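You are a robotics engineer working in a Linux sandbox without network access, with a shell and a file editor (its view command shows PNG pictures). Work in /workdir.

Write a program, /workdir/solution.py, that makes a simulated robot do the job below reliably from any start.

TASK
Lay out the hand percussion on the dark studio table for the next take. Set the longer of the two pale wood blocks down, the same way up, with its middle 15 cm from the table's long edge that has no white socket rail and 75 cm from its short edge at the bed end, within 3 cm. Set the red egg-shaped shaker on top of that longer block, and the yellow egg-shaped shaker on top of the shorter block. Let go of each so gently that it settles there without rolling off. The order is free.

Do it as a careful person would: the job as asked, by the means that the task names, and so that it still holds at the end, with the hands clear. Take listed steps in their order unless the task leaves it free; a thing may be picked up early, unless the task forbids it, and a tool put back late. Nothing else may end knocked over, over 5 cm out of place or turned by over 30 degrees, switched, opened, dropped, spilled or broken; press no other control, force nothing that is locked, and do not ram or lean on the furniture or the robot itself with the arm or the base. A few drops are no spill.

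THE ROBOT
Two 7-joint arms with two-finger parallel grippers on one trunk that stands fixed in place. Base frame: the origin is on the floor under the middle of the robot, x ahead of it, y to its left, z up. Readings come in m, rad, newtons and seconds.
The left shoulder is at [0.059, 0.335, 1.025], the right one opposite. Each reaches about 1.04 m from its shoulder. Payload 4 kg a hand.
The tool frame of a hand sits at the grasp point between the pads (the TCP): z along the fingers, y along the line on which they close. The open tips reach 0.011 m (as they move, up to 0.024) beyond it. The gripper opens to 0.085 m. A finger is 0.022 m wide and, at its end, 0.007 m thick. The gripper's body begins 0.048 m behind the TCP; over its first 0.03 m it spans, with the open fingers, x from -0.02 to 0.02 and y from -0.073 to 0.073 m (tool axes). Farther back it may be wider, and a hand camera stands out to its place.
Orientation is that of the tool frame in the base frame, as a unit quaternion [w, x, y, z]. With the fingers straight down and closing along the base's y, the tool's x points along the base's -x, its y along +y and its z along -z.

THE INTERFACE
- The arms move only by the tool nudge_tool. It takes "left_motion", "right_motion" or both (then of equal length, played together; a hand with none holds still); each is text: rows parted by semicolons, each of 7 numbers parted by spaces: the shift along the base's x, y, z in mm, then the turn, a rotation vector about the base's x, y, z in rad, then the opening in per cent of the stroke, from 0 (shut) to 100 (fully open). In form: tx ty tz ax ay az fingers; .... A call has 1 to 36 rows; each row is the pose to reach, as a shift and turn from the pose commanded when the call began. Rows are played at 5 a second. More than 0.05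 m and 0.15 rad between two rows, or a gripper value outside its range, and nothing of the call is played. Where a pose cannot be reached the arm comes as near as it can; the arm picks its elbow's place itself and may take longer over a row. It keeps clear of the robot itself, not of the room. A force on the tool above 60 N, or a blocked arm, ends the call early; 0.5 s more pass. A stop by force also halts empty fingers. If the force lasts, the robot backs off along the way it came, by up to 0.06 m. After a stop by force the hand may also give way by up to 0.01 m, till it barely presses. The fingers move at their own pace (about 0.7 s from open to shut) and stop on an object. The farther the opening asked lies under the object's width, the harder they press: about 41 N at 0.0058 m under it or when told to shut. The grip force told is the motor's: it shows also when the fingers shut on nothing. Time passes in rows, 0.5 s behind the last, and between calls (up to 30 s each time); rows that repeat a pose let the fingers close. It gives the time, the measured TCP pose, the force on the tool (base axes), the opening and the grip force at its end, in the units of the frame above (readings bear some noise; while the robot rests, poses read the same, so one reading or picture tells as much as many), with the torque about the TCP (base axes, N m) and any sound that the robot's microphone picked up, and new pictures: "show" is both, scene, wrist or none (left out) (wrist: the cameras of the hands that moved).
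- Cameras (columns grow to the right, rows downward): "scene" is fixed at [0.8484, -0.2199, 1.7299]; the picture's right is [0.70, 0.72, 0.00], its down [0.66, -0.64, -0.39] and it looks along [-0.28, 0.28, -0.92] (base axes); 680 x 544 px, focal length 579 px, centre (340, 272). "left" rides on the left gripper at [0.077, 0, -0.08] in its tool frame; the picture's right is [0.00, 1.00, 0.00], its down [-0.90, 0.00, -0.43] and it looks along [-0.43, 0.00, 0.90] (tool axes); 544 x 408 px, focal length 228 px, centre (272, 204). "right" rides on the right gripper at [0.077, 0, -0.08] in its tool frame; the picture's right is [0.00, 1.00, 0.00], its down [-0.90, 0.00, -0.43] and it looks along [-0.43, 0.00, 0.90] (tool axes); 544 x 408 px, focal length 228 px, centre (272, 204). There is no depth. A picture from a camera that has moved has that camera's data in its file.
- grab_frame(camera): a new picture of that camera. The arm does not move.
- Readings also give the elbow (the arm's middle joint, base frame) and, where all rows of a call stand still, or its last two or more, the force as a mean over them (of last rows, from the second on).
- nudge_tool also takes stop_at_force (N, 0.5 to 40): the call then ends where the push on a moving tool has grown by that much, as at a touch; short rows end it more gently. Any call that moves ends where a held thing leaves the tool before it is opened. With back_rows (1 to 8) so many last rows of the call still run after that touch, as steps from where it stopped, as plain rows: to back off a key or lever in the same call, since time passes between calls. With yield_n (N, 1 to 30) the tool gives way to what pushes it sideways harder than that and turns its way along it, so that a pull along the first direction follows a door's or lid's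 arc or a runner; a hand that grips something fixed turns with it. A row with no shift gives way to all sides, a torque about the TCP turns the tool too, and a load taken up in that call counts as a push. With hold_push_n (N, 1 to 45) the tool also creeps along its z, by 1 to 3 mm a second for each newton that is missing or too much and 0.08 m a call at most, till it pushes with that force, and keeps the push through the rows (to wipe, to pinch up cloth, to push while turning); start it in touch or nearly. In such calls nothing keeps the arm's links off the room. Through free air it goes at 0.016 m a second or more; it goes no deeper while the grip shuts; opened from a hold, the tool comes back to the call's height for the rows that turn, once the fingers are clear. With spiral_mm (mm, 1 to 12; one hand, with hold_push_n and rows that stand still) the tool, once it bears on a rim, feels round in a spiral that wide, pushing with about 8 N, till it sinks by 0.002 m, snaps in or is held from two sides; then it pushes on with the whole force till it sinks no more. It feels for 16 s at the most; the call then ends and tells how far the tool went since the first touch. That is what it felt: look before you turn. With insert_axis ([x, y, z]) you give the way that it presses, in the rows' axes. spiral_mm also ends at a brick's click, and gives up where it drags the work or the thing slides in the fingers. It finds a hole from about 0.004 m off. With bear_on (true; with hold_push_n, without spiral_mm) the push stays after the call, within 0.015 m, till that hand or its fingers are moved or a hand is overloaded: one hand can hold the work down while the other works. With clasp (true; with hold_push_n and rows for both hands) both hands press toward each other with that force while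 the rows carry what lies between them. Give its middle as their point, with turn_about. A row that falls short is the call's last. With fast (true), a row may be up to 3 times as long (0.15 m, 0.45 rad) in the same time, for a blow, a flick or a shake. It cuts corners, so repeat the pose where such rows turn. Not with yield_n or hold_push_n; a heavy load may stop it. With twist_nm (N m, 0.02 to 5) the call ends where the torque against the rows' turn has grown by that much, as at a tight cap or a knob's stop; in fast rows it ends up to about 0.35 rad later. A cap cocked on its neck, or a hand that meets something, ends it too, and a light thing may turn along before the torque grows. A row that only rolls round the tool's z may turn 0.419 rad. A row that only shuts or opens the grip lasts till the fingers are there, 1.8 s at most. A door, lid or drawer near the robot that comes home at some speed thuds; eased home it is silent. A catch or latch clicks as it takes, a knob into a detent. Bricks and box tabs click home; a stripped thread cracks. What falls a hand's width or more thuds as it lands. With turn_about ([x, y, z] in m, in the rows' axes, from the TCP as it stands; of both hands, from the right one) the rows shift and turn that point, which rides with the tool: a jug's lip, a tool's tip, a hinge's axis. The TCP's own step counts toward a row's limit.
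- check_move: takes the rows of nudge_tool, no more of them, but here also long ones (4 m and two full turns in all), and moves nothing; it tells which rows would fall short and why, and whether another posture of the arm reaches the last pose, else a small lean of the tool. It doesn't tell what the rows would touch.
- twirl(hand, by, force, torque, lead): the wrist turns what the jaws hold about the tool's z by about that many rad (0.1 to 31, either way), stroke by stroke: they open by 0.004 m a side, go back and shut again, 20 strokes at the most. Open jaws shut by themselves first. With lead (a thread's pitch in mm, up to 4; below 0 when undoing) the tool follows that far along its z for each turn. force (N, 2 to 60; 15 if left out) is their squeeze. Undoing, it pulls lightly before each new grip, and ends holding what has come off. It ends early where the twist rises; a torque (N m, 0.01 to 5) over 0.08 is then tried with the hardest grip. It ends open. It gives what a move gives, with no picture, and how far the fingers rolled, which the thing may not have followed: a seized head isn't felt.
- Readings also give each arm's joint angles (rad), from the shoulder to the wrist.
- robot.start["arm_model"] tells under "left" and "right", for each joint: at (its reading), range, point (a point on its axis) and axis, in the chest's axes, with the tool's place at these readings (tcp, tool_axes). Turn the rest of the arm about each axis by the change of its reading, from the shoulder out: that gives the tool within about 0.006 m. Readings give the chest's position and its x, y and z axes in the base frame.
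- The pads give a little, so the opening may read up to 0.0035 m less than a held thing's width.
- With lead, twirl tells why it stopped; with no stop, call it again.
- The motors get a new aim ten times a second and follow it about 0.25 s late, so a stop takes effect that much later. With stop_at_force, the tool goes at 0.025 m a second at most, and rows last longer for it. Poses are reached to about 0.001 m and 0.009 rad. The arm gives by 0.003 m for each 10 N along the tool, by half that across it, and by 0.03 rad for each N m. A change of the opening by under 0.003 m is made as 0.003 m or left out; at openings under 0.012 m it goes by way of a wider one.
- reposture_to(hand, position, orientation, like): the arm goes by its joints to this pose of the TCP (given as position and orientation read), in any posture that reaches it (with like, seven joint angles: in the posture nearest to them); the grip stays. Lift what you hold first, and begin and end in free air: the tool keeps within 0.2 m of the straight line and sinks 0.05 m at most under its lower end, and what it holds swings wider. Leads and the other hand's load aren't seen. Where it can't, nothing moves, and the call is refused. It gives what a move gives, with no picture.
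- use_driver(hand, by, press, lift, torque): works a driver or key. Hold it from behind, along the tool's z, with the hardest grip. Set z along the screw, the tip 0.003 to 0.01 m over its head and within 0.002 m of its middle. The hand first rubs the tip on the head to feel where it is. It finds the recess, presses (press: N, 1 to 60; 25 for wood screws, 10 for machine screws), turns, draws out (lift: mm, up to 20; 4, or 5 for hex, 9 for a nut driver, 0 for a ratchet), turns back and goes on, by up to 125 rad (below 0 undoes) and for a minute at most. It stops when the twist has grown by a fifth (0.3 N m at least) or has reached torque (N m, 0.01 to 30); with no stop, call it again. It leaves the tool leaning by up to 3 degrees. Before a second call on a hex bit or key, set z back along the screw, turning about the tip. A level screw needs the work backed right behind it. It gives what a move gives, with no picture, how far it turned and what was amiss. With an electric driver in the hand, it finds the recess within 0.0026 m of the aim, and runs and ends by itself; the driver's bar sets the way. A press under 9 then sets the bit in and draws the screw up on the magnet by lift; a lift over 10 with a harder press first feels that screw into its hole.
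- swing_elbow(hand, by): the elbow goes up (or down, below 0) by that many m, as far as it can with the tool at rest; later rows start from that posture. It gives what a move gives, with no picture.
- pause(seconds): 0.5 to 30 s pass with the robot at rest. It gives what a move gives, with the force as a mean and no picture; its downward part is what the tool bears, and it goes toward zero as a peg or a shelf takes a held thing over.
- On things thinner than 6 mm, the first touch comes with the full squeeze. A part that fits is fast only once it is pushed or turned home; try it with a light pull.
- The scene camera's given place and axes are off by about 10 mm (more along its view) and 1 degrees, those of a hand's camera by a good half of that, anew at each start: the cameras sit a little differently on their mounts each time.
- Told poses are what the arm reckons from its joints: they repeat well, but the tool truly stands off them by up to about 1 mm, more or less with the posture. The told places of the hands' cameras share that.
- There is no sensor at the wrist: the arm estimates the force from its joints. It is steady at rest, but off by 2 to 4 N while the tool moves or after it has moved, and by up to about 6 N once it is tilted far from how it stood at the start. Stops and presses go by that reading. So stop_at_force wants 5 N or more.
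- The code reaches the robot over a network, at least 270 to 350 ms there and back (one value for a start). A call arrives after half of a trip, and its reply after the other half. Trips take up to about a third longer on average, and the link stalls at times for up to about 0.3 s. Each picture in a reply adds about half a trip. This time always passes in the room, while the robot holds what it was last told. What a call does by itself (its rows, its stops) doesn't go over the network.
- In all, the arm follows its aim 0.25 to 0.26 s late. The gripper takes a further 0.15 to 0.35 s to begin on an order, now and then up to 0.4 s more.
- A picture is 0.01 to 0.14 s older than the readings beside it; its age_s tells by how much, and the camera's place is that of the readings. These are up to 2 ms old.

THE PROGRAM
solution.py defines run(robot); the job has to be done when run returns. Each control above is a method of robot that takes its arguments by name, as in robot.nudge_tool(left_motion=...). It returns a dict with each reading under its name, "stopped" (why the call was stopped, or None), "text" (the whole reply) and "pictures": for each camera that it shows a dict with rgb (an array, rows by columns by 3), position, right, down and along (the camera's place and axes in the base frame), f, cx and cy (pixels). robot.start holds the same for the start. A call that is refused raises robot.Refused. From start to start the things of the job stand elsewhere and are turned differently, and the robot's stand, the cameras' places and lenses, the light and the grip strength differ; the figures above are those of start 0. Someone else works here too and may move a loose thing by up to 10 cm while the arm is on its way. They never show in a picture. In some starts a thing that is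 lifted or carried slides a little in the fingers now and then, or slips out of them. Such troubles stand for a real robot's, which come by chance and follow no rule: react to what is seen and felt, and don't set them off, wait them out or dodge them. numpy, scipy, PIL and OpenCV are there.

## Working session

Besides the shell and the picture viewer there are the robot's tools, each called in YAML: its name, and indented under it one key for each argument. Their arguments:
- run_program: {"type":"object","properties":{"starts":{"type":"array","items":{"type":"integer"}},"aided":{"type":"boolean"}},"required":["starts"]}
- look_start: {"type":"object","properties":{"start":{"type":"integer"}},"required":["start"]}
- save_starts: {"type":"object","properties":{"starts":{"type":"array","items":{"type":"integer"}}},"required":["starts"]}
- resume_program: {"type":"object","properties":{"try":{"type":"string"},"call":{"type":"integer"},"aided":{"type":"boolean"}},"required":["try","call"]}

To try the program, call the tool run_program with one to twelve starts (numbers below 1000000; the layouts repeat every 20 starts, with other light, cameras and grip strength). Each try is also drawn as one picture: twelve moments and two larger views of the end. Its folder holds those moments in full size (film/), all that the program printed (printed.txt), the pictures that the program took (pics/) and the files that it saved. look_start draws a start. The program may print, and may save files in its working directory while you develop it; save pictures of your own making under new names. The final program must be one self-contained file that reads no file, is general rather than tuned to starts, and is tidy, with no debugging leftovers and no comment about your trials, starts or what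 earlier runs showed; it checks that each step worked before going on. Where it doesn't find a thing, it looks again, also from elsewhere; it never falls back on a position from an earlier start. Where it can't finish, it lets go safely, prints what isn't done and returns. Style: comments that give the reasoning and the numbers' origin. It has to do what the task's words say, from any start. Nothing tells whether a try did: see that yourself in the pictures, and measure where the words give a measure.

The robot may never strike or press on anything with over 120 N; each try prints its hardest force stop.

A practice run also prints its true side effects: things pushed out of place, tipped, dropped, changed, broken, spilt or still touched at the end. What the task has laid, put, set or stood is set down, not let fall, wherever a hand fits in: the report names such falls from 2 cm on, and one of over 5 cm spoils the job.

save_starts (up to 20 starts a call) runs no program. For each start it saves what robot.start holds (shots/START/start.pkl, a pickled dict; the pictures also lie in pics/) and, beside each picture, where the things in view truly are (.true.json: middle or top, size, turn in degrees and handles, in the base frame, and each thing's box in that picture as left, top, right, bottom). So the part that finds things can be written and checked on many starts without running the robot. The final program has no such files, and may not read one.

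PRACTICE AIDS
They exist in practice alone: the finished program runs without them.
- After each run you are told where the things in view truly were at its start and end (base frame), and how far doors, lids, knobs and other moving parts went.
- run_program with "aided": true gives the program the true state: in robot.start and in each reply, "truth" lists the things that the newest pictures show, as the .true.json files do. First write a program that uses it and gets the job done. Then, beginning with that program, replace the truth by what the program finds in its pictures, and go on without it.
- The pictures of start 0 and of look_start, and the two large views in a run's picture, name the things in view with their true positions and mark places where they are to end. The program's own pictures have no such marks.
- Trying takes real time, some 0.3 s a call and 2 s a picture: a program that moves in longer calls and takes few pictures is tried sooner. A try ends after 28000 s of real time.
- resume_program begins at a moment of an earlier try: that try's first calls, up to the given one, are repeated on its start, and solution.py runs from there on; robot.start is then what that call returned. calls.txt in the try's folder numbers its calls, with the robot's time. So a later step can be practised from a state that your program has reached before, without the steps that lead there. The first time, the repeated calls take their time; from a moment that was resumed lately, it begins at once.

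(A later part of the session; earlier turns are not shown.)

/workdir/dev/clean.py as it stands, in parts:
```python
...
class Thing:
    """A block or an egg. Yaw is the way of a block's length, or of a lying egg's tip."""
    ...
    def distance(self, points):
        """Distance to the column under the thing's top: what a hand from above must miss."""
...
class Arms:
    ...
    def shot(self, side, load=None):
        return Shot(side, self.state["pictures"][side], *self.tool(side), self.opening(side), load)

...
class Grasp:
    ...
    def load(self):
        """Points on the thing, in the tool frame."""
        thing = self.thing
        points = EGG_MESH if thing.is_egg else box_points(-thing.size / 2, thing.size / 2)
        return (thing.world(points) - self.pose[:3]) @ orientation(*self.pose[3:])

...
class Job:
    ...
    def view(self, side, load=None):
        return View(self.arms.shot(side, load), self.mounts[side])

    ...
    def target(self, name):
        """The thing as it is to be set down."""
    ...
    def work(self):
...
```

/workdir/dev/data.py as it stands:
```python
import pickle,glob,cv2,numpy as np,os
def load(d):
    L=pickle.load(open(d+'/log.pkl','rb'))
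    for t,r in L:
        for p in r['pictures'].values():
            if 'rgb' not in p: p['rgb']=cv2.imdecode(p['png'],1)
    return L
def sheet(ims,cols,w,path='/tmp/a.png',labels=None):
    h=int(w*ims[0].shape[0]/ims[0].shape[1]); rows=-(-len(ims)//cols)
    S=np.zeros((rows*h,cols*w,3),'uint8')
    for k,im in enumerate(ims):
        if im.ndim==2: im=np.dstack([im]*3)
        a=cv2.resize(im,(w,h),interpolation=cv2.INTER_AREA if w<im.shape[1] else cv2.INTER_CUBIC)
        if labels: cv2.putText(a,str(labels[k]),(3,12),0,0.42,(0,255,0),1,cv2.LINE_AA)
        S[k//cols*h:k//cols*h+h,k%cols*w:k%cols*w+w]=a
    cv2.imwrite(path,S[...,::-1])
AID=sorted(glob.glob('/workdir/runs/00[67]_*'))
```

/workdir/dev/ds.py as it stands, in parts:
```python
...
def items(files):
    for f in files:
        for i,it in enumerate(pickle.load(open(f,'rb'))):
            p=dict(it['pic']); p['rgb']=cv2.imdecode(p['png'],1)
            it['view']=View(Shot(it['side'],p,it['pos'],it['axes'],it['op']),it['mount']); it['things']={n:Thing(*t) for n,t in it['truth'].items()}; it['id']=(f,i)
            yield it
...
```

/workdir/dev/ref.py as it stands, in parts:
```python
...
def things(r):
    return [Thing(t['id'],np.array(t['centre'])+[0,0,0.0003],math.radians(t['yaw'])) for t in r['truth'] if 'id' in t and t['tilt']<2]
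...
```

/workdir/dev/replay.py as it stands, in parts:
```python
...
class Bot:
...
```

```bash
cd /workdir/dev && cat part_job.py
```

```text
# ---------------------------------------------------------------- the job

FROM_LONG_EDGE, FROM_BED_END = 0.15, 0.75
BEARERS = {"yellow egg": "short block", "red egg": "long block"}
# The long block goes to its place bare; only then does it get its egg.
STEPS = ("yellow egg", "long block", "red egg")
USUAL_LEVEL = 0.74      # a table's usual height, taken only until this one is measured
WORK_DEPTH = 0.45       # how far in from the near edge the arms reach
# Camera height (m), heading and tilt (degrees) of views that differ enough to calibrate by.
# They keep the fingers 0.15 m or more over a table whose height is not known yet.
CALIBRATION_VIEWS = ((0.30, 60, 42), (0.30, 40, 8), (0.30, -40, 8), (0.30, -60, 42))


class Job:
    def __init__(self, robot):
        self.arms = Arms(robot)
        self.mounts = dict.fromkeys(SIDES)
        self.level = USUAL_LEVEL
        self.front = self.goal = None
        self.things = {}
        self.whereabouts = {}   # where each thing was last seen or felt

    # ------------------------------------------------------------ looking

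    def station(self, side):
        """Where a hand waits: before its shoulder, with a view of its half of the table."""
        return np.array([0.64, self.arms.shoulder[side][1], self.level + 0.29, 0.0, PLUMB])

    def look(self, goals, **options):
        self.arms.move(goals, look=True, **options)
        return [self.view(side) for side in goals]

    def view(self, side, load=None):
        return View(self.arms.shot(side, load), self.mounts[side])

    def stand_by(self, sides=SIDES):
        """Sends these hands to their stations, with the arms in their waiting posture."""
        goals = {side: self.station(side) for side in sides
                 if math.dist(self.arms.pose(side), self.station(side)) > 0.03}
        try:
            if goals:
                self.arms.move(goals)
        finally:
            for side in sides:
                self.arms.poise(side, self.station(side))

    def make_way(self, side):
        self.stand_by([other for other in SIDES if other != side])

    def may_be(self, name, places):
        """Whether the thing may be at these places."""
        possible = np.ones(places.shape[:-1], bool)
        if self.front:
            # Not off the table: the floor is of pale wood too.
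            possible &= abs(self.front.inside(places) - WORK_DEPTH / 2) < WORK_DEPTH / 2 + 0.01
        if name in self.things:
            # Someone may move it by 0.1 m; if it is farther off, `find` starts afresh.
            possible &= np.linalg.norm(places - self.things[name].centre[:2], axis=-1) < 0.15
        return possible

    def sight(self, name, view):
        """A sighting of the thing, where it was or else anywhere in the view, or None."""
        # Apparent size gives a range to some 15 mm; the usual table height is as far off again.
        slack = 0.03 if view.calibrated else 0.06
        if name in self.things:
            known = self.things[name]
            if match(known, view, 0.002).share < 0.4:
                return None
            sighting = fit(known, view)
            if (sighting.quality > (SURE if known.is_egg else LIKELY)
                    and abs(sighting.thing.foot - known.foot) < slack):
                return sighting
        # An egg may stand on the table or a block's height above it.
        rise = SIZES["long block"][2] / 2 * (name in EGGS and view.calibrated)
        return search(name, view, self.level + rise, slack + rise, partial(self.may_be, name))

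    def settled(self, sighting):
        """The sighted thing on what bears it: the table or, for an egg, perhaps a block."""
        low = sighting.on(self.level)
        for block in self.things.values():
            if sighting.view.calibrated and block.bears(sighting.on(block.top)):
                # Glare makes an egg look up to 10 mm too low: the divide lies under half way.
                if sighting.thing.foot > self.level + 0.016 or block.distance(low.centre) < 0.01:
                    return sighting.on(block.top)
        return low

    def observe(self, view, held=None):
        """Takes note of the things that a view shows, and gives their sightings by name."""
        seen = {}
        for name in BLOCKS + EGGS:
            sighting = None if name == held else self.sight(name, view)
            if sighting:
                seen[name] = sighting
                self.things[name] = self.settled(sighting)
                self.whereabouts[name] = self.things[name].centre
        return seen

    def lookouts(self, name):
        """Places to look for a thing from: around where it was, then along the whole table."""
        views = []
        if name in self.whereabouts:
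            place = self.whereabouts[name][:2]
            views += [(place, 0.27, 0.0), (place, 0.36, 0.7), (place, 0.36, -0.7)]
        middle = self.front.point - FROM_LONG_EDGE * self.front.normal
        for heading in (0.0, 0.7):
            views += [(np.array([middle[0], y]), 0.36, heading) for y in (0.55, 0.2, -0.2, -0.55)]
        for place, height, heading in views:
            side = self.arms.nearest(place)
            yield side, self.arms.aimed(side, np.append(place, self.level), height, heading)

    def find(self, name, *others):
        """Looks until the thing is seen, and then for those others that did not show with it."""
        for side, pose in self.lookouts(name):
            self.make_way(side)
            seen = self.observe(*self.look({side: pose}))
            if name in seen:
                break
            self.things.pop(name, None)
        else:
            raise Snag(f"the {name} is nowhere to be seen")
        for other in set(others) - seen.keys():
            self.find(other)

    # ------------------------------------------------------------ measuring the table

    def find_front(self, views):
        """Finds the table's long edge on the robot's side, going out from among the eggs."""
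        eggs = [self.things[name].centre[:2] for name in EGGS if name in self.things]
        if not eggs:
            raise Snag("no shaker is in view")
        # 50 mm farther in, the start is clear of the edge even if the eggs are at it.
        front = find_edge(views, self.level, np.mean(eggs, 0) + [0.05, 0.0], math.pi,
                          np.radians(np.arange(-15, 16)), (-0.4, 0.4), need=0.6)
        if front is None:
            raise Snag("the table's near edge is not to be seen")
        _, _, value = colours_beside(front, views, self.level, (-0.08, -0.01), (-0.4, 0.4))
        if np.median(value) > 0.85:
            raise Snag("the near edge has the white rail; the bare one is out of reach")
        self.front = front

    def survey(self, shift):
        """Finds the things, the table's height and near edge, and the cameras' mount errors."""
        self.mounts, self.front, self.things = dict.fromkeys(SIDES), None, {}
        overview = self.look({side: self.station(side) + [shift, 0, 0, 0, 0] for side in SIDES})
        for view, name in itertools.product(overview, EGGS):
            sighting = self.sight(name, view)
            if sighting:
                self.things[name] = sighting.on(self.level)
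        self.find_front(overview)
        sightings = [s for view in overview for s in self.observe(view).values()]
        aims = {}
        for side in SIDES:
            near = [t.centre for t in self.things.values() if self.arms.nearest(t.centre) == side]
            x, y, _ = np.mean(near, 0) if near else self.station(side)[:3]
            # 0.22 m or more to their own sides, the hands stay well apart.
            aims[side] = np.array([x + shift, math.copysign(max(abs(y), 0.22), y), self.level])
        for height, *angles in CALIBRATION_VIEWS:
            for view in self.look({side: self.arms.aimed(side, aims[side], height,
                                                         *np.radians(angles)) for side in SIDES}):
                sightings += self.observe(view).values()
        # Each camera needs its six unknowns fixed from at least four views.
        for side in SIDES:
            if len({id(s.view) for s in sightings if s.view.shot.side == side}) < 4:
                raise Snag(f"the {side} camera saw too little to be calibrated")
        mounts, level, things, miss = adjust(sightings, self.things, self.level)
        # Edges are found to about 0.3 px; twice that means that something has moved meanwhile.
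        if miss > 0.6:
            raise Snag("the views do not agree")
        self.mounts, self.level, self.things = mounts, level, things
        self.find_front([View(view.shot, mounts[view.shot.side]) for view in overview])

    def find_goal(self, shift):
        """Finds the short edge with the bed beyond it, and from both edges the block's place."""
        front = self.front
        self.stand_by()
        for side, way in zip(SIDES, (-front.along, front.along)):
            # The edge has to lie FROM_BED_END out from a place that the arms can reach.
            corner = front.point + way * (FROM_BED_END - 0.05 + shift - front.point @ way)
            self.make_way(side)
            aim = np.append(corner - 0.12 * front.normal, self.level)
            views = self.look({side: self.arms.aimed(side, aim, 0.36)})
            # The table is a rectangle, and its gear lies more than 0.28 m in from the front.
            end = find_edge(views, self.level, corner - 0.3 * way - 0.15 * front.normal,
                            math.atan2(way[1], way[0]), np.radians([-1, 0, 1]), (-0.13, 0.13),
                            need=0.8)
            if end is None:
                continue
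            # The bed's cover is a dull red, of a hue near 0 degrees; the floor's is over 30.
            hue, saturation, _ = colours_beside(end, views, self.level, (0.02, 0.15), (-0.15, 0.15))
            if hue.size and np.mean((abs(wrap(hue, 360)) < 17) & (saturation > 0.2)) > 0.4:
                normals = np.array([front.normal, end.normal])
                self.goal = np.linalg.solve(normals, [front.point @ front.normal - FROM_LONG_EDGE,
                                                      end.point @ end.normal - FROM_BED_END])
                return
        raise Snag("no short edge with the bed beyond it is to be seen")

    # ------------------------------------------------------------ moving a thing

    def done(self, name):
        """Whether the thing was last seen where the task wants it."""
        thing = self.things.get(name)
        if thing and name == "long block":
            # Half of the 30 mm allowed; the other half is for the errors of measuring.
            return math.dist(thing.centre[:2], self.goal) < 0.015
        block = self.things.get(BEARERS.get(name))
        return bool(thing and block and block.bears(thing, margin=0.012))

    def red_in_the_way(self):
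        """Whether the red egg has to be set aside before the long block can go to its place."""
        egg = self.things.get("red egg")
        # 75 mm: half the block's width, an egg's radius and a finger between them.
        return egg and (self.things["long block"].bears(egg)
                        or math.dist(egg.centre[:2], self.goal) < 0.075)

    def target(self, name):
        """The thing as it is to be set down."""
        thing = self.things[name]
        if name == "long block":
            return thing.resting(self.level, self.goal)
        if name == "red egg" and not self.done("long block"):
            return self.aside(thing)
        block = self.things[BEARERS[name]]
        return thing.resting(block.top, block.centre)

    def aside(self, egg):
        """The egg at the nearest free place in line with the goal, a block's length from it."""
        places = [egg.resting(self.level, self.goal + self.front.along * offset)
                  for offset in np.arange(-0.5, 0.5, 0.02) if abs(offset) > 0.16]
        others = [t for t in self.things.values() if t.name != egg.name]
        # 70 mm around its middle are room for the open hand.
        return max(places, key=lambda place: min([0.07] + [t.distance(place.centre) for t in others])
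                   - 0.01 * math.dist(place.centre, egg.centre))

    def confirm(self, thing, side, tolerance):
        """Makes sure from the hand's newest picture that a thing is where it was taken to be."""
        if thing.name not in self.observe(self.view(side)):
            self.things.pop(thing.name)
            raise Snag(f"the {thing.name} is not where it was")
        if self.things[thing.name].shift_from(thing) > tolerance:
            raise Snag(f"the {thing.name} has moved")
        return self.things[thing.name]

    def approach(self, name, tilt):
        """Brings an open hand round the thing, checking on the way that it is still there."""
        arms, thing = self.arms, self.things[name]
        self.stand_by()
        grasp = plan_grasp(arms, thing, self.target(name), self.things.values(), SIDES, tilt)
        side = grasp.side
        arms.grip[side] = grasp.opening
        arms.move({side: raised(grasp.pose, HOVER)}, look=True)
        # Seen from afar a place is good to 10 mm, from right above to 2 or 3 mm.
        thing = self.confirm(thing, side, 0.015)
        grasp = plan_grasp(arms, thing, self.target(name), self.things.values(), [side], tilt)
        arms.grip[side] = grasp.opening
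        arms.move({side: raised(grasp.pose, HOVER)})
        arms.move({side: raised(grasp.pose, NEAR)}, step=0.03, look=True)
        self.confirm(thing, side, 0.005)
        # 10 N is well over the 4 N by which the force reading errs in motion.
        if arms.move({side: grasp.pose}, step=0.005, look=True, touch=10):
            raise Snag(f"the hand met something beside the {name}")
        self.confirm(thing, side, 0.007)
        return grasp

    def holds(self, grasp):
        """Whether the fingers stand at the thing's width, less up to 4 mm that the pads give."""
        return abs(self.arms.opening(grasp.side) - grasp.thing.size[1]) < 0.0048

    def carry(self, grasp, pose, **options):
        """Moves the loaded hand as Arms.move does, and makes sure that the load came along."""
        try:
            return self.arms.move({grasp.side: pose}, **options)
        finally:
            self.whereabouts[grasp.thing.name] = self.arms.pose(grasp.side)[:3]
            if not self.holds(grasp):
                raise Snag(f"the {grasp.thing.name} is not in the fingers")

    def bring(self, grasp, target):
        """Carries the load over to the target, and gives the pose in which to let it go.

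        `target` is a function, as the block that an egg is to go on may be moved meanwhile.
        """
        side, name = grasp.side, grasp.thing.name
        for attempt in range(4):
            planned = target()
            release = plan_release(self.arms, grasp, planned, self.things.values())
            if release is None:
                break
            start, end = self.arms.pose(side), release[1]
            # From 50 mm short, the place lies ahead of the load in the picture.
            short = end - 0.05 * np.array([math.cos(end[3]), math.sin(end[3]), 0, 0, 0])
            height = max(carrying_height(grasp, a, b, self.things.values())
                         for a, b in ((start, short), (short, end)))
            # Each further look is from higher up, where more of the table shows.
            height += 0.04 * attempt
            start, short, over = (raised(pose, height - pose[2]) for pose in (start, short, end))
            self.carry(grasp, start, step=0.015)
            self.carry(grasp, short, step=0.025, look=True)
            bearers = {t.name for t in self.things.values() if t.bears(planned)}
            if (bearers <= self.observe(self.view(side, grasp.load), held=name).keys()
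                    and math.dist(target().centre, planned.centre) < 0.008):
                release = plan_release(self.arms, grasp, target(), self.things.values())
                if release and abs(release[1][3] - end[3]) < 0.4:
                    self.carry(grasp, raised(release[1], height - release[1][2]), step=0.015)
                    return release[1]
        raise Snag(f"the place for the {name} is not clear")

    def touch_down(self, grasp, pose):
        """Lowers the load until it bears; it may have slid in the fingers, so by touch."""
        if not self.carry(grasp, raised(pose, 0.008), step=0.005, touch=10):
            # Rows of 1 mm and the least force that the arm can feel make the touch gentle.
            # Should the load slide instead, the fingertips themselves land within 12 mm.
            if not self.carry(grasp, raised(pose, -0.012), step=0.001, touch=5):
                raise Snag(f"nothing bears the {grasp.thing.name} where it was to go")
        first = self.arms.pose(grasp.side)
        if first[2] > pose[2] + 0.004:
            # That is early. The force reading errs by nearly as much as a touch: feel again.
            self.carry(grasp, raised(first, 0.002), step=0.002)
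            self.carry(grasp, raised(pose, -0.012), step=0.001, touch=5)
            if self.arms.pose(grasp.side)[2] > pose[2] + 0.025:
                raise Snag(f"something is under the {grasp.thing.name}")

    def withdraw(self, side, opening):
        """Opens slowly, so that a thing rights itself between the pads, and lifts the hand off."""
        self.arms.fingers(side, opening, rows=5)
        self.rise(side)

    def rise(self, side):
        """Lifts an empty hand straight up, clear even of an egg on a block."""
        pose = self.arms.pose(side)
        if pose[2] < self.level + 0.15:
            self.arms.move({side: raised(pose, self.level + 0.16 - pose[2])}, step=0.015)

    def transfer(self, name, tilt):
        """Moves a thing to its target. If that fails, it is put back where it was taken."""
        grasp = self.approach(name, tilt)
        side, width = grasp.side, grasp.thing.size[1]
        # Nearly shut, then slowly, so that the pads centre the thing without a knock. 6 mm
        # under its width gives the full grip.
        self.arms.fingers(side, width + 0.004)
        self.arms.fingers(side, width - 0.006, rows=3)
        try:
            if not self.holds(grasp):
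                raise Snag(f"the fingers missed the {name}")
            self.touch_down(grasp, self.bring(grasp, lambda: self.target(name)))
        except Snag:
            if self.holds(grasp):
                self.put_back(grasp)
            raise
        finally:
            del self.things[name]
            self.withdraw(side, grasp.opening)

    def put_back(self, grasp):
        """Sets the load down where it came from or, failing that, right where the hand is."""
        try:
            self.touch_down(grasp, self.bring(grasp, lambda: grasp.thing))
        except Snag:
            pose = self.arms.pose(grasp.side)
            self.carry(grasp, raised(pose, self.level + 0.02 - pose[2]), step=0.002, touch=5)

    # ------------------------------------------------------------ the whole

    def attempt(self, action, *arguments):
        """Tells whether the action went through; if not, says why and lifts the hands clear."""
        try:
            action(*arguments)
            return True
        except Snag as trouble:
            print(trouble)
        for side in SIDES:
            with contextlib.suppress(Snag):
                self.rise(side)
        return False

    def step(self, name, tilt):
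        """Finds what a step needs and, unless it is done, moves its thing and looks at it."""
        for needed in (BEARERS.get(name, name), name):
            if needed not in self.things:
                self.find(needed)
        if self.done(name):
            return
        if name == "long block" and self.red_in_the_way():
            name = "red egg"
        self.transfer(name, tilt)
        self.find(name, BEARERS.get(name, name))

    def undone(self):
        return [name for name in STEPS if self.goal is None or not self.done(name)]

    def work(self):
        # A measurement that fails is taken again from 60 mm to either side.
        for measure in (self.survey, self.find_goal):
            if not any(self.attempt(measure, shift) for shift in (0.0, 0.06, -0.06, 0.0)):
                return
        # A thing that moves or slips costs a turn or two. Later turns prefer other tilts of
        # the hand, which see the thing in another light and take it in another way.
        turns = {name: [PLUMB + offset for offset in (0, 0, 0, -0.17, 0.17, 0, -0.17, 0.17, 0, 0)]
                 for name in STEPS}
        for _ in range(3):
            while ready := [name for name in self.undone() if turns[name]
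                            and (name != "red egg" or self.done("long block"))]:
                self.attempt(self.step, ready[0], turns[ready[0]].pop(0))
            # Something may have been moved since: look at both pairs once more from above.
            for pair in BEARERS.items():
                self.attempt(self.find, *pair)
            if not any(turns[name] for name in self.undone()):
                return


def run(robot):
    job = Job(robot)
    job.work()
    job.attempt(job.stand_by)
    for name in STEPS:
        place = f"on the {BEARERS[name]}" if name in BEARERS else "at its place"
        print(f"NOT DONE: the {name} is not {place}" if name in job.undone()
              else f"done: the {name} is {place}")
```

```bash
cd /workdir/dev && cat replay.py && ls ../runs/011_start107 ../runs/011_start107/pics | head -80 && cat ../runs/011_start107/printed.txt && python replay.py c 011_start107
```

```text
import sys,pickle,glob,importlib
import clean as C
from clean import *
from data import sheet
np.set_printoptions(precision=1,suppress=True,linewidth=220)
def load(d):
    L=pickle.load(open(d+'/log.pkl','rb'))
    for t,k,r in L:
        for p in r['pictures'].values(): p['rgb']=cv2.imdecode(p['png'],1)
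    return L
class End(BaseException): pass
class Bot:
    class Refused(Exception): pass
    def __init__(s,L): s.L=L; s.i=0; s.start=L[0][2]
    def nudge_tool(s,**k):
        s.i+=1
        if s.i>=len(s.L): raise End
        return s.L[s.i][2]
    reposture_to=pause=nudge_tool
def true_things(r): return [t for t in r.get('truth',[]) if t['name'] in('egg shaker','wood block')]
def err(r,th):
    T=[t for t in true_things(r) if (t['name']=='egg shaker')==th.is_egg]
    if not T: return None
    t=min(T,key=lambda t:math.dist(t['centre'],th.centre)); return (th.centre-t['centre'])*1000
def replay(d,verbose=True):
    L=load(d); bot=Bot(L); job=Job(bot); obs=job.observe; rec=[]
    def observe(view,held=None):
        seen=obs(view,held); tag,k,r=L[bot.i]
        rec.append((tag,view,seen,dict(job.things),r))
        if verbose: print(bot.i,r['t'],tag[-28:],view.shot.side[0],*['%s q%.2f%s'%(n[:3]+('*' if job.things[n].lean else ''),s.quality,err(r,job.things[n])) for n,s in seen.items()])
        return seen
    job.observe=observe
    try: job.work()
    except End: print('log ends')
    return job,rec,L
def calls(d,a=0,b=999):
    for i,(tag,k,r) in enumerate(pickle.load(open(d+'/log.pkl','rb'))):
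        if a<=i<=b and k:
            for h in SIDES:
                if h+'_motion' in k:
                    w,x,y,z=r[h+'_orientation']; A=Rotation.from_quat([x,y,z,w]).as_matrix()
                    print(i,r['t'],tag[-30:],h[0],'rows',k[h+'_motion'].count(';')+1,r[h+'_position'],'%.1f %.1f'%(math.degrees(math.atan2(A[0,1],-A[1,1])),math.degrees(math.atan2(A[2,0],-A[2,2]))),'F',r[h+'_ft_force'],r[h+'_opening'],r[h+'_grasp_force'],(r['stopped'] or '')[:60])
if __name__=='__main__':
    d=glob.glob('/workdir/runs/'+sys.argv[2])[0]
    if sys.argv[1]=='r': job,rec,L=replay(d); print(job.level,1000*job.goal)
    else: calls(d,*map(int,sys.argv[3:]))
../runs/011_start107:
calls.txt
film
film.png
log.pkl
pics
printed.txt
solution.py

../runs/011_start107/pics:
000_left.json
000_left.png
000_right.json
000_right.png
000_scene.json
000_scene.png
001_left.json
001_left.png
001_right.json
001_right.png
003_left.json
003_left.png
003_right.json
003_right.png
005_left.json
005_left.png
005_right.json
005_right.png
006_left.json
006_left.png
006_right.json
006_right.png
008_left.json
008_left.png
008_right.json
008_right.png
014_left.json
014_left.png
017_left.json
017_left.png
020_left.json
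020_left.png
021_left.json
021_left.png
027_left.json
027_left.png
035_left.json
035_left.png
038_right.json
038_right.png
040_right.json
040_right.png
044_right.json
044_right.png
047_right.json
047_right.png
048_right.json
048_right.png
054_right.json
054_right.png
062_right.json
062_right.png
065_right.json
065_right.png
068_right.json
068_right.png
069_right.json
069_right.png
074_right.json
074_right.png
077_right.json
077_right.png
085_right.json
085_right.png
087_right.json
087_right.png
090_right.json
090_right.png
091_right.json
091_right.png
the long block has moved
the place for the red egg is not clear
done: the yellow egg is on the short block
done: the long block is at its place
done: the red egg is on the long block
t 216.3 calls 81 cpu 14
1 6.2 survey l rows 27 [0.6399, 0.3352, 1.0303] 0.0 25.0 F [-0.8, 0.2, 0.1] 0.0851 0.0 
1 6.2 survey r rows 27 [0.64, -0.3344, 1.0308] -0.1 25.1 F [-1.3, 0.6, 0.0] 0.0851 0.0 
2 13.4 survey l rows 10 [0.6688, 0.0884, 0.9288] 59.9 42.2 F [0.6, 0.1, -0.9] 0.0851 0.1 
2 13.4 survey r rows 10 [0.6545, -0.4701, 0.9285] 60.1 42.0 F [-2.4, -0.8, 0.8] 0.0851 0.1 
3 16.4 survey l rows 7 [0.725, 0.2051, 0.9505] 40.0 8.0 F [-0.2, -1.0, 0.4] 0.0851 0.1 
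3 16.4 survey r rows 7 [0.7123, -0.3525, 0.9498] 40.2 7.9 F [-1.6, 0.5, 0.0] 0.0851 0.1 
4 21.1 survey l rows 13 [0.7258, 0.2354, 0.9498] -39.7 7.7 F [0.7, -0.6, 0.5] 0.0851 0.1 
4 21.1 survey r rows 13 [0.7112, -0.3223, 0.9502] -40.2 8.1 F [-1.3, -0.3, -1.0] 0.0851 0.0 
5 24.0 survey l rows 7 [0.6687, 0.3512, 0.9296] -60.3 42.3 F [0.0, 0.5, 1.9] 0.0851 0.0 
5 24.0 survey r rows 7 [0.6551, -0.206, 0.9288] -60.3 41.8 F [0.6, -0.6, -0.1] 0.0851 0.1 
6 28.5 find_goal/stand_by l rows 9 [0.6392, 0.3353, 1.015] 0.2 25.0 F [0.0, -0.4, 1.0] 0.0851 0.0 
6 28.5 find_goal/stand_by r rows 9 [0.6399, -0.334, 1.0155] 0.4 25.1 F [-2.0, 0.6, -0.3] 0.0851 0.2 
9 37.8 find_goal l rows 11 [0.6762, 0.7003, 0.9799] -0.3 25.2 F [-1.2, -1.6, 0.9] 0.0851 0.0 
10 41.6 tep/transfer/approach/stand_by l rows 10 [0.6404, 0.3356, 1.0151] 0.2 25.4 F [-0.5, -0.8, 0.4] 0.0851 0.0 
11 45.0 step/transfer/approach l rows 8 [0.8038, 0.2028, 0.8824] -9.9 24.6 F [0.6, -0.7, 1.0] 0.0683 0.1 
12 47.4 step/transfer/approach l rows 1 [0.8032, 0.202, 0.8841] -10.4 25.1 F [1.4, -0.4, 0.4] 0.0683 0.0 
13 49.0 step/transfer/approach l rows 4 [0.8029, 0.2035, 0.8178] -9.9 25.1 F [0.4, -0.3, 1.0] 0.0683 0.1 
14 53.0 step/transfer/approach l rows 13 [0.8022, 0.2029, 0.7577] -9.9 25.1 F [-0.6, 0.0, 1.2] 0.0683 0.0 
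15 54.7 step/transfer/fingers l rows 1 [0.8023, 0.2028, 0.7581] -9.9 25.3 F [-0.4, -0.9, 1.4] 0.0465 0.0 
16 56.2 step/transfer/fingers l rows 3 [0.8023, 0.2027, 0.7581] -9.9 25.3 F [-0.5, -0.9, 1.7] 0.0409 19.9 
17 58.0 step/transfer/bring/carry l rows 5 [0.802, 0.2031, 0.8174] -9.9 25.2 F [1.0, -0.5, -0.6] 0.0409 19.9 
18 60.6 step/transfer/bring/carry l rows 8 [0.6639, 0.2894, 0.8184] -10.0 24.7 F [1.0, -0.6, 0.6] 0.0409 20.2 
19 62.4 step/transfer/bring/carry l rows 4 [0.7138, 0.2805, 0.8186] -9.9 25.1 F [-0.4, 0.1, 0.0] 0.0409 19.8 
20 64.5 step/transfer/touch_down/carry l rows 2 [0.7132, 0.2808, 0.8094] -9.9 25.2 F [0.7, -0.8, 1.4] 0.0409 19.8 
21 68.4 step/transfer/touch_down/carry l rows 21 [0.7136, 0.2813, 0.8009] -10.0 24.9 F [-1.4, -0.1, 0.9] 0.0409 19.7 stopped in row 15 (left hand): the force on the tool changed
22 70.3 step/transfer/withdraw/fingers l rows 5 [0.7122, 0.2811, 0.8007] -10.5 24.9 F [-0.6, -0.5, 1.1] 0.0683 0.2 
23 73.2 step/transfer/withdraw/rise l rows 6 [0.712, 0.2814, 0.8839] -10.4 24.7 F [-0.2, -1.3, 0.7] 0.0683 0.1 
24 74.7 step/find l rows 3 [0.6337, 0.2808, 0.891] 0.3 25.3 F [0.1, 0.0, 0.7] 0.0683 0.1 
25 77.0 tep/transfer/approach/stand_by l rows 4 [0.6402, 0.3362, 1.0152] 0.0 24.8 F [0.0, -0.5, 1.0] 0.0683 0.0 
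26 79.2 step/transfer/approach r rows 6 [0.7149, -0.3978, 0.8788] 19.9 25.1 F [-1.0, -1.0, 0.5] 0.0851 0.0 
27 80.5 step/transfer/approach r rows 1 [0.7149, -0.3978, 0.8796] 19.8 25.1 F [-0.2, -0.5, 1.0] 0.0851 0.1 
28 82.2 step/transfer/approach r rows 4 [0.7148, -0.3966, 0.8137] 19.9 24.8 F [-1.2, -0.6, 0.3] 0.0851 0.0 
29 85.1 rise r rows 5 [0.7144, -0.3971, 0.8864] 19.8 24.8 F [-2.4, -1.1, -1.4] 0.0851 0.1 
30 87.0 tep/transfer/approach/stand_by r rows 5 [0.6401, -0.335, 1.0142] -0.3 25.0 F [-0.1, -0.7, 0.6] 0.0851 0.2 
31 89.4 step/transfer/approach r rows 7 [0.7723, -0.4148, 0.8788] 20.4 25.1 F [-0.2, -2.4, -0.5] 0.0851 0.1 
32 90.8 step/transfer/approach r rows 1 [0.7814, -0.4169, 0.8798] 20.4 25.1 F [-2.5, -1.2, 0.3] 0.0851 0.0 
33 92.5 step/transfer/approach r rows 4 [0.7804, -0.4173, 0.8143] 20.0 24.7 F [-0.6, -0.9, -0.7] 0.0851 0.1 
34 96.3 step/transfer/approach r rows 14 [0.7809, -0.4173, 0.7535] 20.5 25.1 F [-1.9, -0.9, 1.8] 0.0851 0.1 
35 98.2 step/transfer/fingers r rows 1 [0.7809, -0.4172, 0.7537] 20.4 25.1 F [-1.8, -0.8, 1.7] 0.0644 0.1 
36 100.1 step/transfer/fingers r rows 3 [0.7811, -0.4175, 0.7539] 20.4 25.3 F [-1.7, -0.1, 3.0] 0.0598 32.9 
37 102.2 step/transfer/bring/carry r rows 6 [0.7808, -0.4172, 0.8285] 20.4 25.2 F [-1.8, -0.5, -3.2] 0.0598 33.7 
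38 106.8 step/transfer/bring/carry r rows 18 [0.7513, 0.0014, 0.8297] 20.4 25.2 F [-0.5, -0.6, -1.2] 0.0598 33.6 
39 108.7 step/transfer/bring/carry r rows 4 [0.7985, 0.0182, 0.8278] 20.3 25.0 F [-1.8, -1.3, -1.3] 0.0598 33.0 
40 112.4 step/transfer/touch_down/carry r rows 14 [0.7979, 0.0192, 0.7627] 20.4 24.7 F [-0.3, -0.5, -1.3] 0.0598 33.0 
41 115.9 step/transfer/touch_down/carry r rows 21 [0.7985, 0.0197, 0.7538] 19.8 25.3 F [-1.4, 0.2, -0.7] 0.0598 33.1 stopped in row 13 (right hand): the force on the tool change
42 118.2 step/transfer/withdraw/fingers r rows 5 [0.7981, 0.0198, 0.7533] 19.9 25.1 F [-1.5, -0.2, 1.1] 0.0851 0.0 
43 121.0 step/transfer/withdraw/rise r rows 9 [0.7981, 0.0193, 0.885] 19.8 25.0 F [-0.8, -0.8, 0.1] 0.0851 0.1 
44 122.8 step/find r rows 4 [0.7181, 0.0198, 0.8907] 0.2 25.2 F [-1.9, 0.4, 0.0] 0.0851 0.1 
45 126.8 tep/transfer/approach/stand_by r rows 10 [0.6394, -0.3347, 1.0154] 0.3 25.1 F [-0.6, 1.3, 0.3] 0.0851 0.0 
46 129.1 step/transfer/approach r rows 6 [0.7413, -0.2772, 0.8824] -0.3 25.0 F [-0.7, -0.1, -0.1] 0.0683 0.0 
47 131.2 step/transfer/approach r rows 1 [0.7416, -0.2766, 0.8836] 0.2 25.1 F [-0.6, 0.3, -0.7] 0.0683 0.0 
48 133.0 step/transfer/approach r rows 4 [0.7412, -0.2759, 0.8182] -0.2 25.0 F [-0.8, 0.1, -0.1] 0.0683 0.2 
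49 136.9 step/transfer/approach r rows 14 [0.7416, -0.2759, 0.7577] 0.1 24.7 F [-0.5, -0.9, 0.1] 0.0683 0.0 
50 138.6 step/transfer/fingers r rows 1 [0.7415, -0.2761, 0.7577] 0.1 24.7 F [-0.5, -0.9, 0.3] 0.0465 0.1 
51 140.9 step/transfer/fingers r rows 3 [0.7415, -0.2761, 0.7578] 0.1 24.7 F [-0.6, -0.9, 0.3] 0.0416 18.1 
52 142.9 step/transfer/bring/carry r rows 5 [0.7415, -0.2767, 0.819] 0.1 24.7 F [0.2, -0.6, -0.4] 0.0416 17.8 
53 146.2 step/transfer/bring/carry r rows 12 [0.7564, -0.0046, 0.8172] 30.0 25.3 F [-2.6, -2.0, 0.7] 0.0416 18.0 
54 147.6 transfer/put_back/bring/carry r rows 1 [0.7564, -0.0048, 0.818] 30.0 25.3 F [-2.2, -1.3, 0.7] 0.0416 18.1 
55 151.1 transfer/put_back/bring/carry r rows 13 [0.6915, -0.2767, 0.8183] -0.2 24.8 F [-0.2, -1.4, -1.0] 0.0416 17.7 
56 153.1 transfer/put_back/bring/carry r rows 4 [0.7413, -0.2753, 0.8181] 0.3 25.0 F [-1.2, -1.6, -0.2] 0.0416 18.2 
57 156.1 sfer/put_back/touch_down/carry r rows 11 [0.7421, -0.2765, 0.7658] -0.2 25.0 F [-0.8, 0.3, 1.6] 0.0416 18.2 
58 159.9 sfer/put_back/touch_down/carry r rows 20 [0.7421, -0.2764, 0.7577] -0.3 25.1 F [-0.3, -0.2, 1.1] 0.0416 17.6 stopped in row 14 (right hand): the force on the tool change
59 163.0 step/transfer/withdraw/fingers r rows 5 [0.7416, -0.2764, 0.7578] 0.3 25.1 F [-0.5, -1.1, 1.4] 0.0679 0.1 
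60 165.7 step/transfer/withdraw/rise r rows 9 [0.7415, -0.2763, 0.8854] 0.3 25.3 F [0.2, -1.1, -1.4] 0.0679 0.1 
61 167.2 step/find r rows 3 [0.6619, -0.2767, 0.8902] -0.2 25.0 F [0.5, -0.3, -1.3] 0.0679 0.1 
62 169.9 tep/transfer/approach/stand_by r rows 4 [0.6396, -0.3347, 1.0153] -0.1 25.0 F [-0.1, 0.5, -0.4] 0.0679 0.1 
63 172.9 step/transfer/approach r rows 6 [0.742, -0.2747, 0.8826] -29.8 30.1 F [-0.2, -1.3, 0.9] 0.0679 0.0 
64 174.9 step/transfer/approach r rows 1 [0.7417, -0.2732, 0.883] -29.8 29.9 F [0.1, -0.6, -1.0] 0.0679 0.2 
65 176.6 step/transfer/approach r rows 4 [0.7421, -0.2744, 0.8179] -30.0 29.8 F [0.5, 1.2, 0.2] 0.0679 0.0 
66 180.3 step/transfer/approach r rows 13 [0.742, -0.2736, 0.7585] -30.0 30.3 F [0.2, -0.5, -0.3] 0.0679 0.1 
67 182.0 step/transfer/fingers r rows 1 [0.7419, -0.2738, 0.7578] -30.1 30.3 F [0.5, -0.2, 0.3] 0.0458 0.0 
68 183.8 step/transfer/fingers r rows 3 [0.742, -0.2737, 0.7581] -30.1 30.3 F [0.5, -0.3, 0.7] 0.0403 18.9 
69 185.7 step/transfer/bring/carry r rows 5 [0.7415, -0.2741, 0.8182] -30.1 30.2 F [0.0, -0.1, -1.7] 0.0403 19.2 
70 189.1 step/transfer/bring/carry r rows 13 [0.7491, 0.0218, 0.8175] -0.1 30.0 F [-0.7, -1.5, -0.2] 0.0403 19.1 
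71 191.1 step/transfer/bring/carry r rows 4 [0.799, 0.0205, 0.8186] -0.2 30.0 F [-2.4, -0.9, 0.0] 0.0403 19.4 
72 192.3 step/transfer/touch_down/carry r rows 2 [0.798, 0.0214, 0.809] -0.2 29.9 F [0.1, -1.0, 1.2] 0.0403 19.1 
73 195.7 step/transfer/touch_down/carry r rows 20 [0.7987, 0.0221, 0.8011] -0.2 30.1 F [-1.3, -1.2, 3.1] 0.0403 19.2 stopped in row 13 (right hand): the force on the tool change
74 198.3 step/transfer/withdraw/fingers r rows 5 [0.7984, 0.022, 0.801] 0.2 30.1 F [-1.3, -0.6, 0.5] 0.0679 0.1 
75 200.4 step/transfer/withdraw/rise r rows 6 [0.7983, 0.0217, 0.885] 0.2 30.0 F [0.0, -0.3, 0.0] 0.0679 0.0 
76 202.0 step/find r rows 3 [0.7184, 0.0218, 0.8898] -0.1 25.1 F [-1.5, 0.5, 0.4] 0.0679 0.1 
77 205.3 find/make_way/stand_by r rows 10 [0.6399, -0.3341, 1.0158] 0.0 25.1 F [-1.3, 0.2, -0.5] 0.0679 0.0 
78 207.9 find l rows 5 [0.6375, 0.2798, 0.891] 0.1 25.1 F [-0.3, -0.9, 0.0] 0.0683 0.1 
79 212.5 find l rows 8 [0.7229, 0.0236, 0.8899] -0.0 25.1 F [0.1, -0.2, 0.5] 0.0683 0.2 
80 216.3 stand_by l rows 9 [0.6399, 0.3336, 1.0151] -0.1 24.7 F [0.9, -0.5, 1.1] 0.0683 0.2 
```

```bash
cd /workdir/dev && cat > /tmp/r107.py <<'E'
import sys; sys.path.insert(0,'/workdir/dev')
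import clean as C
from replay import *
np.set_printoptions(precision=3,suppress=True,linewidth=220)
L=load('/workdir/runs/011_start107'); bot=Bot(L); job=Job(bot); obs=job.observe
def observe(view,held=None):
    seen=obs(view,held)
    if bot.i>=44: print(bot.i,view.shot.side[0],*['%s q%.2f sh%.2f %s %.2f|'%(n[:3],s.quality,s.share,job.things[n].centre,job.things[n].yaw) for n,s in seen.items()])
    return seen
job.observe=observe
pr=C.plan_release
def plan_release(arms,grasp,target,things):
    r=pr(arms,grasp,target,things)
    if bot.i in(52,53): print('  release',bot.i,target.centre,r,[(t.name,t.centre) for t in things])
    return r
C.plan_release=plan_release
try: job.work()
except End: print('end')
E
python /tmp/r107.py
```

```text
the long block has moved
44 r lon q0.99 sh1.00 [0.802 0.021 0.747] 0.35| sho q0.87 sh0.70 [0.717 0.282 0.747] 1.87| red q1.00 sh0.46 [ 0.743 -0.277  0.753] -0.00| yel q1.00 sh0.42 [0.718 0.278 0.796] 0.00| blu q1.00 sh0.70 [0.721 0.131 0.753] 0.00|
46 r red q1.00 sh1.00 [ 0.744 -0.276  0.753] -0.00|
48 r red q1.00 sh1.00 [ 0.744 -0.276  0.753] -0.00|
49 r red q1.00 sh1.00 [ 0.744 -0.276  0.753] -0.00|
53 r lon q0.99 sh0.68 [0.802 0.021 0.747] 0.34| blu q0.96 sh1.00 [0.72  0.132 0.753] 0.00|
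  release 53 [0.802 0.021 0.796] None [('blue egg', array([0.72 , 0.132, 0.753])), ('red egg', array([ 0.744, -0.276,  0.753])), ('short block', array([0.717, 0.282, 0.747])), ('yellow egg', array([0.718, 0.278, 0.796])), ('long block', array([0.802, 0.021, 0.747]))]
  release 53 [0.802 0.021 0.796] None [('blue egg', array([0.72 , 0.132, 0.753])), ('red egg', array([ 0.744, -0.276,  0.753])), ('short block', array([0.717, 0.282, 0.747])), ('yellow egg', array([0.718, 0.278, 0.796])), ('long block', array([0.802, 0.021, 0.747]))]
  release 53 [ 0.744 -0.276  0.753] (np.float64(0.015), array([ 0.742, -0.276,  0.758,  0.   ,  0.436])) [('blue egg', array([0.72 , 0.132, 0.753])), ('red egg', array([ 0.744, -0.276,  0.753])), ('short block', array([0.717, 0.282, 0.747])), ('yellow egg', array([0.718, 0.278, 0.796])), ('long block', array([0.802, 0.021, 0.747]))]
55 r
the place for the red egg is not clear
61 r red q1.00 sh1.00 [ 0.744 -0.276  0.753] 0.00|
63 r red q1.00 sh1.00 [ 0.745 -0.276  0.753] 0.00|
65 r red q1.00 sh1.00 [ 0.744 -0.275  0.753] 0.00|
66 r red q1.00 sh1.00 [ 0.745 -0.275  0.753] 0.00|
70 r lon q0.99 sh0.65 [0.802 0.021 0.747] 0.34|
76 r lon q0.99 sh1.00 [0.802 0.021 0.747] 0.35| sho q0.85 sh0.70 [0.717 0.283 0.747] 1.87| red q1.00 sh1.00 [0.803 0.023 0.796] 0.00| yel q1.00 sh0.40 [0.718 0.28  0.796] 0.00| blu q1.00 sh0.76 [0.721 0.132 0.753] 0.00|
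78 l sho q0.96 sh0.97 [0.716 0.281 0.747] 1.88| yel q1.00 sh1.00 [0.717 0.28  0.796] 0.00| blu q1.00 sh1.00 [0.722 0.129 0.753] 0.00|
79 l lon q0.99 sh1.00 [0.802 0.021 0.747] 0.35| sho q0.81 sh0.53 [0.714 0.286 0.747] 1.87| red q1.00 sh1.00 [0.803 0.022 0.796] 0.00| blu q1.00 sh0.71 [0.72  0.132 0.753] 0.00|
```

View /workdir/runs/011_start107/pics/054_right.png

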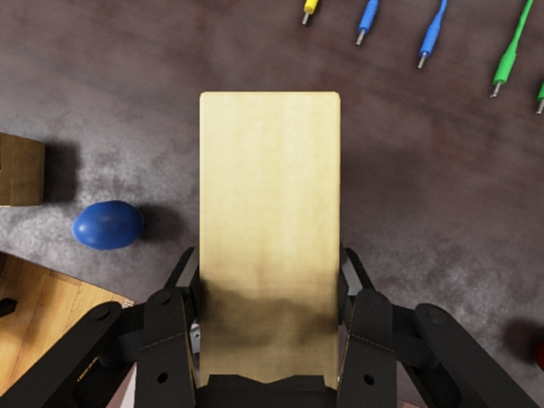

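```bash
cd /workdir/dev && cat sub.py t_plan.py && cat build.sh tail_dev.py tail_slip.py
```

```text
def sub(f,*pairs):
    s=open(f).read()
    for a,b in pairs:
        assert s.count(a)>=1,(f,a)
        s=s.replace(a,b)
    open(f,'w').write(s)
import sys,time,types; sys.path.insert(0,'/workdir')
import os; os.chdir('/workdir')
import tr
from clean import *
np.set_printoptions(precision=3,suppress=True,linewidth=200)
for s in range(20):
    st=tr.start(s); T=tr.truth(s); job=Job(types.SimpleNamespace(start=st)); job.level=.725
    tb=[t for t in T if 'top' in t and 'table' in t['name']][0]['top']; job.goal=np.array([tb[0]+.02,tb[1]+.01])
    E=sorted([t for t in T if t['name']=='egg shaker'],key=lambda t:t['centre'][1])
    for t in T:
        c=np.array(t.get('centre',[0,0,0]))
        if t['name']=='wood block': n='long block' if t['size'][0]>.14 else 'short block'
        elif t['name']=='egg shaker': n='blue egg' if np.linalg.norm(c[:2]-tb[:2]-[-0.06,0.12])<0.005 else 'red egg' if t is E[0] else 'yellow egg'
        else: continue
        job.things[n]=Thing(n,c,math.radians(t['yaw'])).resting(.725)
    o=[]; t0=time.time()
    for n in STEPS:
        th=job.things[n]; tg=job.target(n); g=plan_grasp(job.arms,th,tg,job.things.values(),SIDES,PLUMB); r=plan_release(job.arms,g,tg,job.things.values())
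        h=carrying_height(g,g.pose,r[1],job.things.values())
        o.append('%s %.3f hd %4.0f->%4.0f t%2.0f room %4.1f %4.1f lift %.0f'%(g.side[0],g.opening,*np.degrees([g.pose[3],r[1][3],g.pose[4]]),1000*room(hand_points(g.opening),g.pose,[t for t in job.things.values() if t is not th]),1000*r[0],1000*(h-g.pose[2])))
        job.things[n]=replace(tg,yaw=tg.yaw+r[1][3]-g.pose[3])
    print(s,' | '.join(o),'%.1fs'%(time.time()-t0))
cd /workdir/dev
python - "$@" <<'P'
import sys
parts=[open(f).read().strip('\n') for f in ('head.py','part_model.py','part_vision.py','part_motion.py','part_job.py')]
s=parts[0]+'\n\n'+'\n\n\n'.join(parts[1:])+'\n'
open('clean.py','w').write(s)
open('../solution.py','w').write(s+''.join(open(f).read() for f in sys.argv[1:]))
P
python -c "import ast;ast.parse(open('/workdir/solution.py').read())"; wc -l clean.py


# ======== development recorder
import pickle, time, traceback
class Rec:
    def __init__(s, robot):
        s.r = robot; s.start = robot.start; s.Refused = robot.Refused; s.log = [('start', {}, dict(robot.start))]
    def nudge_tool(s, **k): return s.note(k, s.r.nudge_tool(**k))
    def reposture_to(s, **k): return s.note(k, s.r.reposture_to(**k))
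    def pause(s, **k): return s.note(k, s.r.pause(**k))
    def note(s, k, rep):
        st = [f.name for f in traceback.extract_stack() if f.name not in ('nudge_tool', 'note', 'call', 'reposture_to', '_run_code', '_run_module_as_main', 'play', 'attempt', 'run', '_run', 'work', '<module>', '<genexpr>', 'look', 'move')]
        s.log.append(('/'.join(st[-4:]), k, dict(rep)))
        if rep['stopped'] and 'touch_down' not in st: print('   STOP', rep['t'], st[-3:], rep['stopped'])
        return rep
_run = run
def run(robot):
    rec = Rec(robot); t0 = time.process_time()
    try: _run(rec)
    finally:
        print('t', rec.log[-1][2]['t'], 'calls', len(rec.log), 'cpu %.0f' % (time.process_time() - t0))
        out = []
        for tag, k, r in rec.log:
            r = dict(r); r['pictures'] = {c: {**{a: b for a, b in p.items() if a != 'rgb'}, 'png': cv2.imencode('.png', p['rgb'])[1]} for c, p in (r.get('pictures') or {}).items()}
            out.append((tag, k, r))
        pickle.dump(out, open('log.pkl', 'wb'))


# ======== practice only: lose the load once per listed kind, part way through the carry
_nudge = Rec.nudge_tool
def _slipping(s, **k):
    st = [f.name for f in traceback.extract_stack()]
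    done = s.__dict__.setdefault('done', [])
    if 'bring' in st and k.get('show') and len(done) < 3:
        side = 'left' if 'left_motion' in k else 'right'
        rows = k[side + '_motion'].split(';'); pct = float(rows[0].split()[-1]); kind = (side, pct > 55)
        if kind not in done and kind in SLIP:
            done.append(kind); n = max(2, int(len(rows) * AT))
            part = rows[:n]
            part[-2:] = [' '.join(r.split()[:6] + ['100']) for r in part[-2:]]
            s.r.nudge_tool(**{side + '_motion': ';'.join(part)})
            rep = s.r.nudge_tool(**{side + '_motion': '0 0 0 0 0 0 %.2f' % pct}); rep = dict(rep); rep['stopped'] = 'made to slip'
            return s.note(k, rep)
    return _nudge(s, **k)
Rec.nudge_tool = _slipping
SLIP = [('left', False), ('right', True), ('right', False)]; AT = 0.5
```

```bash
cd /workdir/runs && for d in 010_*; do echo "== $d"; cat $d/printed.txt | cut -c1-150 | uniq -c | head -24; done; ls
```

```text
== 010_start41
      1    STOP 58.5 ['bring', 'carry', '_slipping'] made to slip
      1 the yellow egg is not in the fingers
      1    STOP 117.9 ['bring', 'carry', '_slipping'] made to slip
      1 the long block is not in the fingers
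      1    STOP 184.8 ['bring', 'carry', '_slipping'] made to slip
      1 the red egg is not in the fingers
      1 done: the yellow egg is on the short block
      1 done: the long block is at its place
      1 done: the red egg is on the long block
      1 t 237.9 calls 95 cpu 13
== 010_start43
      1    STOP 62.5 ['bring', 'carry', '_slipping'] made to slip
      1 the yellow egg is not in the fingers
      2 the yellow egg is not where it was
      1    STOP 169.0 ['bring', 'carry', '_slipping'] made to slip
      1 the long block is not in the fingers
      9 there is no room or reach to move the long block
      3 the red egg is nowhere to be seen
      1 done: the yellow egg is on the short block
      1 NOT DONE: the long block is not at its place
      1 NOT DONE: the red egg is not on the long block
      1 t 347.0 calls 121 cpu 19
== 010_start48
      1    STOP 64.7 ['bring', 'carry', '_slipping'] made to slip
      1 the yellow egg is not in the fingers
      1    STOP 126.0 ['bring', 'carry', '_slipping'] made to slip
      1 the long block is not in the fingers
      1 the red egg is not where it was
      9 there is no room or reach to move the red egg
      1 done: the yellow egg is on the short block
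      1 done: the long block is at its place
      1 NOT DONE: the red egg is not on the long block
      1 t 207.6 calls 77 cpu 12
== 010_start49
      1    STOP 58.9 ['bring', 'carry', '_slipping'] made to slip
      1    STOP 68.1 ['put_back', 'carry', '_slipping'] stopped in row 4 (left hand): the force on the tool changed by as much as was asked; the commanded pos
      1 a move was cut short: made to slip
      1    STOP 124.7 ['bring', 'carry', '_slipping'] made to slip
      1 the long block is not in the fingers
      1    STOP 191.7 ['bring', 'carry', '_slipping'] made to slip
      1 the red egg is not in the fingers
      9 there is no room or reach to move the red egg
      1 done: the yellow egg is on the short block
      1 done: the long block is at its place
      1 NOT DONE: the red egg is not on the long block
      1 t 210.7 calls 86 cpu 9
002_start0
003_start0
004_start0
005_start1
006_start1
006_start2
006_start3
007_start10
007_start13
007_start14
007_start15
007_start17
007_start18
007_start4
007_start5
007_start6
007_start7
007_start8
007_start9
008_start0
008_start11
008_start18
009_start24
009_start25
009_start30
009_start32
009_start34
009_start36
010_start41
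010_start43
010_start48
010_start49
011_start101
011_start102
011_start103
011_start106
011_start107
011_start108
011_start109
011_start113
011_start115
011_start117
011_start119
011_start120
```

```bash
cd /workdir/dev && grep -l "has moved\|not where" ../runs/*/printed.txt | xargs -n1 dirname | xargs -n1 basename | tr '\n' ' '; cat > /tmp/moved.py <<'E'
import sys,pickle,glob,math; sys.path.insert(0,'/workdir/dev')
from clean import *
np.set_printoptions(precision=3,suppress=True,linewidth=220)
for d in sorted(glob.glob('/workdir/runs/00[6-9]*')):
    try: L=pickle.load(open(d+'/log.pkl','rb'))
    except Exception as e: continue
    first=None
    for i,(tag,k,r) in enumerate(L):
        T=[t for t in r.get('truth',[]) if t['name'] in('egg shaker','wood block')]
        lb=[t for t in T if t['name']=='wood block' and t['size'][0]>.14]
        if not lb: continue
        c=np.array(lb[0]['centre'])
        if first is None: first=(c,lb[0]['yaw']); allT=T
        if c[2]>0.752: break
        if math.dist(c,first[0])>0.01:
            b=Thing('long block',c,math.radians(lb[0]['yaw']))
            print(d.split('/')[-1],i,tag[-25:],c-first[0],'yaw',first[1],lb[0]['yaw'],'gap',[round(float(b.distance(np.array(t['centre']))-.021),3) for t in allT if t['name']=='egg shaker']); break
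E
python /tmp/moved.py
```

```text
008_start18 009_start34 009_start36 010_start43 010_start48 011_start106 011_start107 011_start115 Traceback (most recent call last):
  File "/tmp/moved.py", line 8, in <module>
    for i,(tag,k,r) in enumerate(L):
          ^^^^^^^^^
ValueError: not enough values to unpack (expected 3, got 2)
```

```bash
cd /workdir/dev && sed -i 's/for i,(tag,k,r) in enumerate(L):/for i,e in enumerate(L):\n        tag,r=str(e[0]),e[-1]/' /tmp/moved.py && python /tmp/moved.py; grep -h "moved\|not where" ../runs/00*/printed.txt ../runs/011*/printed.txt | sort | uniq -c
```

```text
006_start2 16 near long [ 0.048 -0.03   0.   ] yaw 20.0 20.0 gap [0.067, 0.395, 0.37]
006_start3 16 near long [0.055 0.017 0.   ] yaw 20.0 20.0 gap [0.075, 0.291, 0.313]
007_start15 16 near long [ 0.004 -0.052  0.   ] yaw 20.0 22.0 gap [0.089, 0.41, 0.359]
007_start18 16 near long [-0.029 -0.052  0.001] yaw 20.0 20.0 gap [0.155, 0.618, 0.531]
007_start5 16 near long [-0.002  0.056  0.   ] yaw 20.0 17.0 gap [0.136, 0.505, 0.404]
007_start8 16 near long [-0.011 -0.07   0.   ] yaw 20.0 22.0 gap [0.19, 0.596, 0.523]
008_start18 25 de/step/transfer/approach [ 0.001 -0.059  0.001] yaw 20.0 22.0 gap [0.167, 0.622, 0.541]
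009_start34 28 step/transfer/approach [-0.017  0.053  0.   ] yaw 20.0 22.0 gap [0.097, 0.614, 0.386]
009_start36 28 step/transfer/approach [ 0.013 -0.055  0.   ] yaw 20.0 25.0 gap [0.099, 0.685, 0.413]
      1 Refused: row 1 steps farther than a row can; nothing moved
      8 the long block has moved
      1 the long block is not where it was
```

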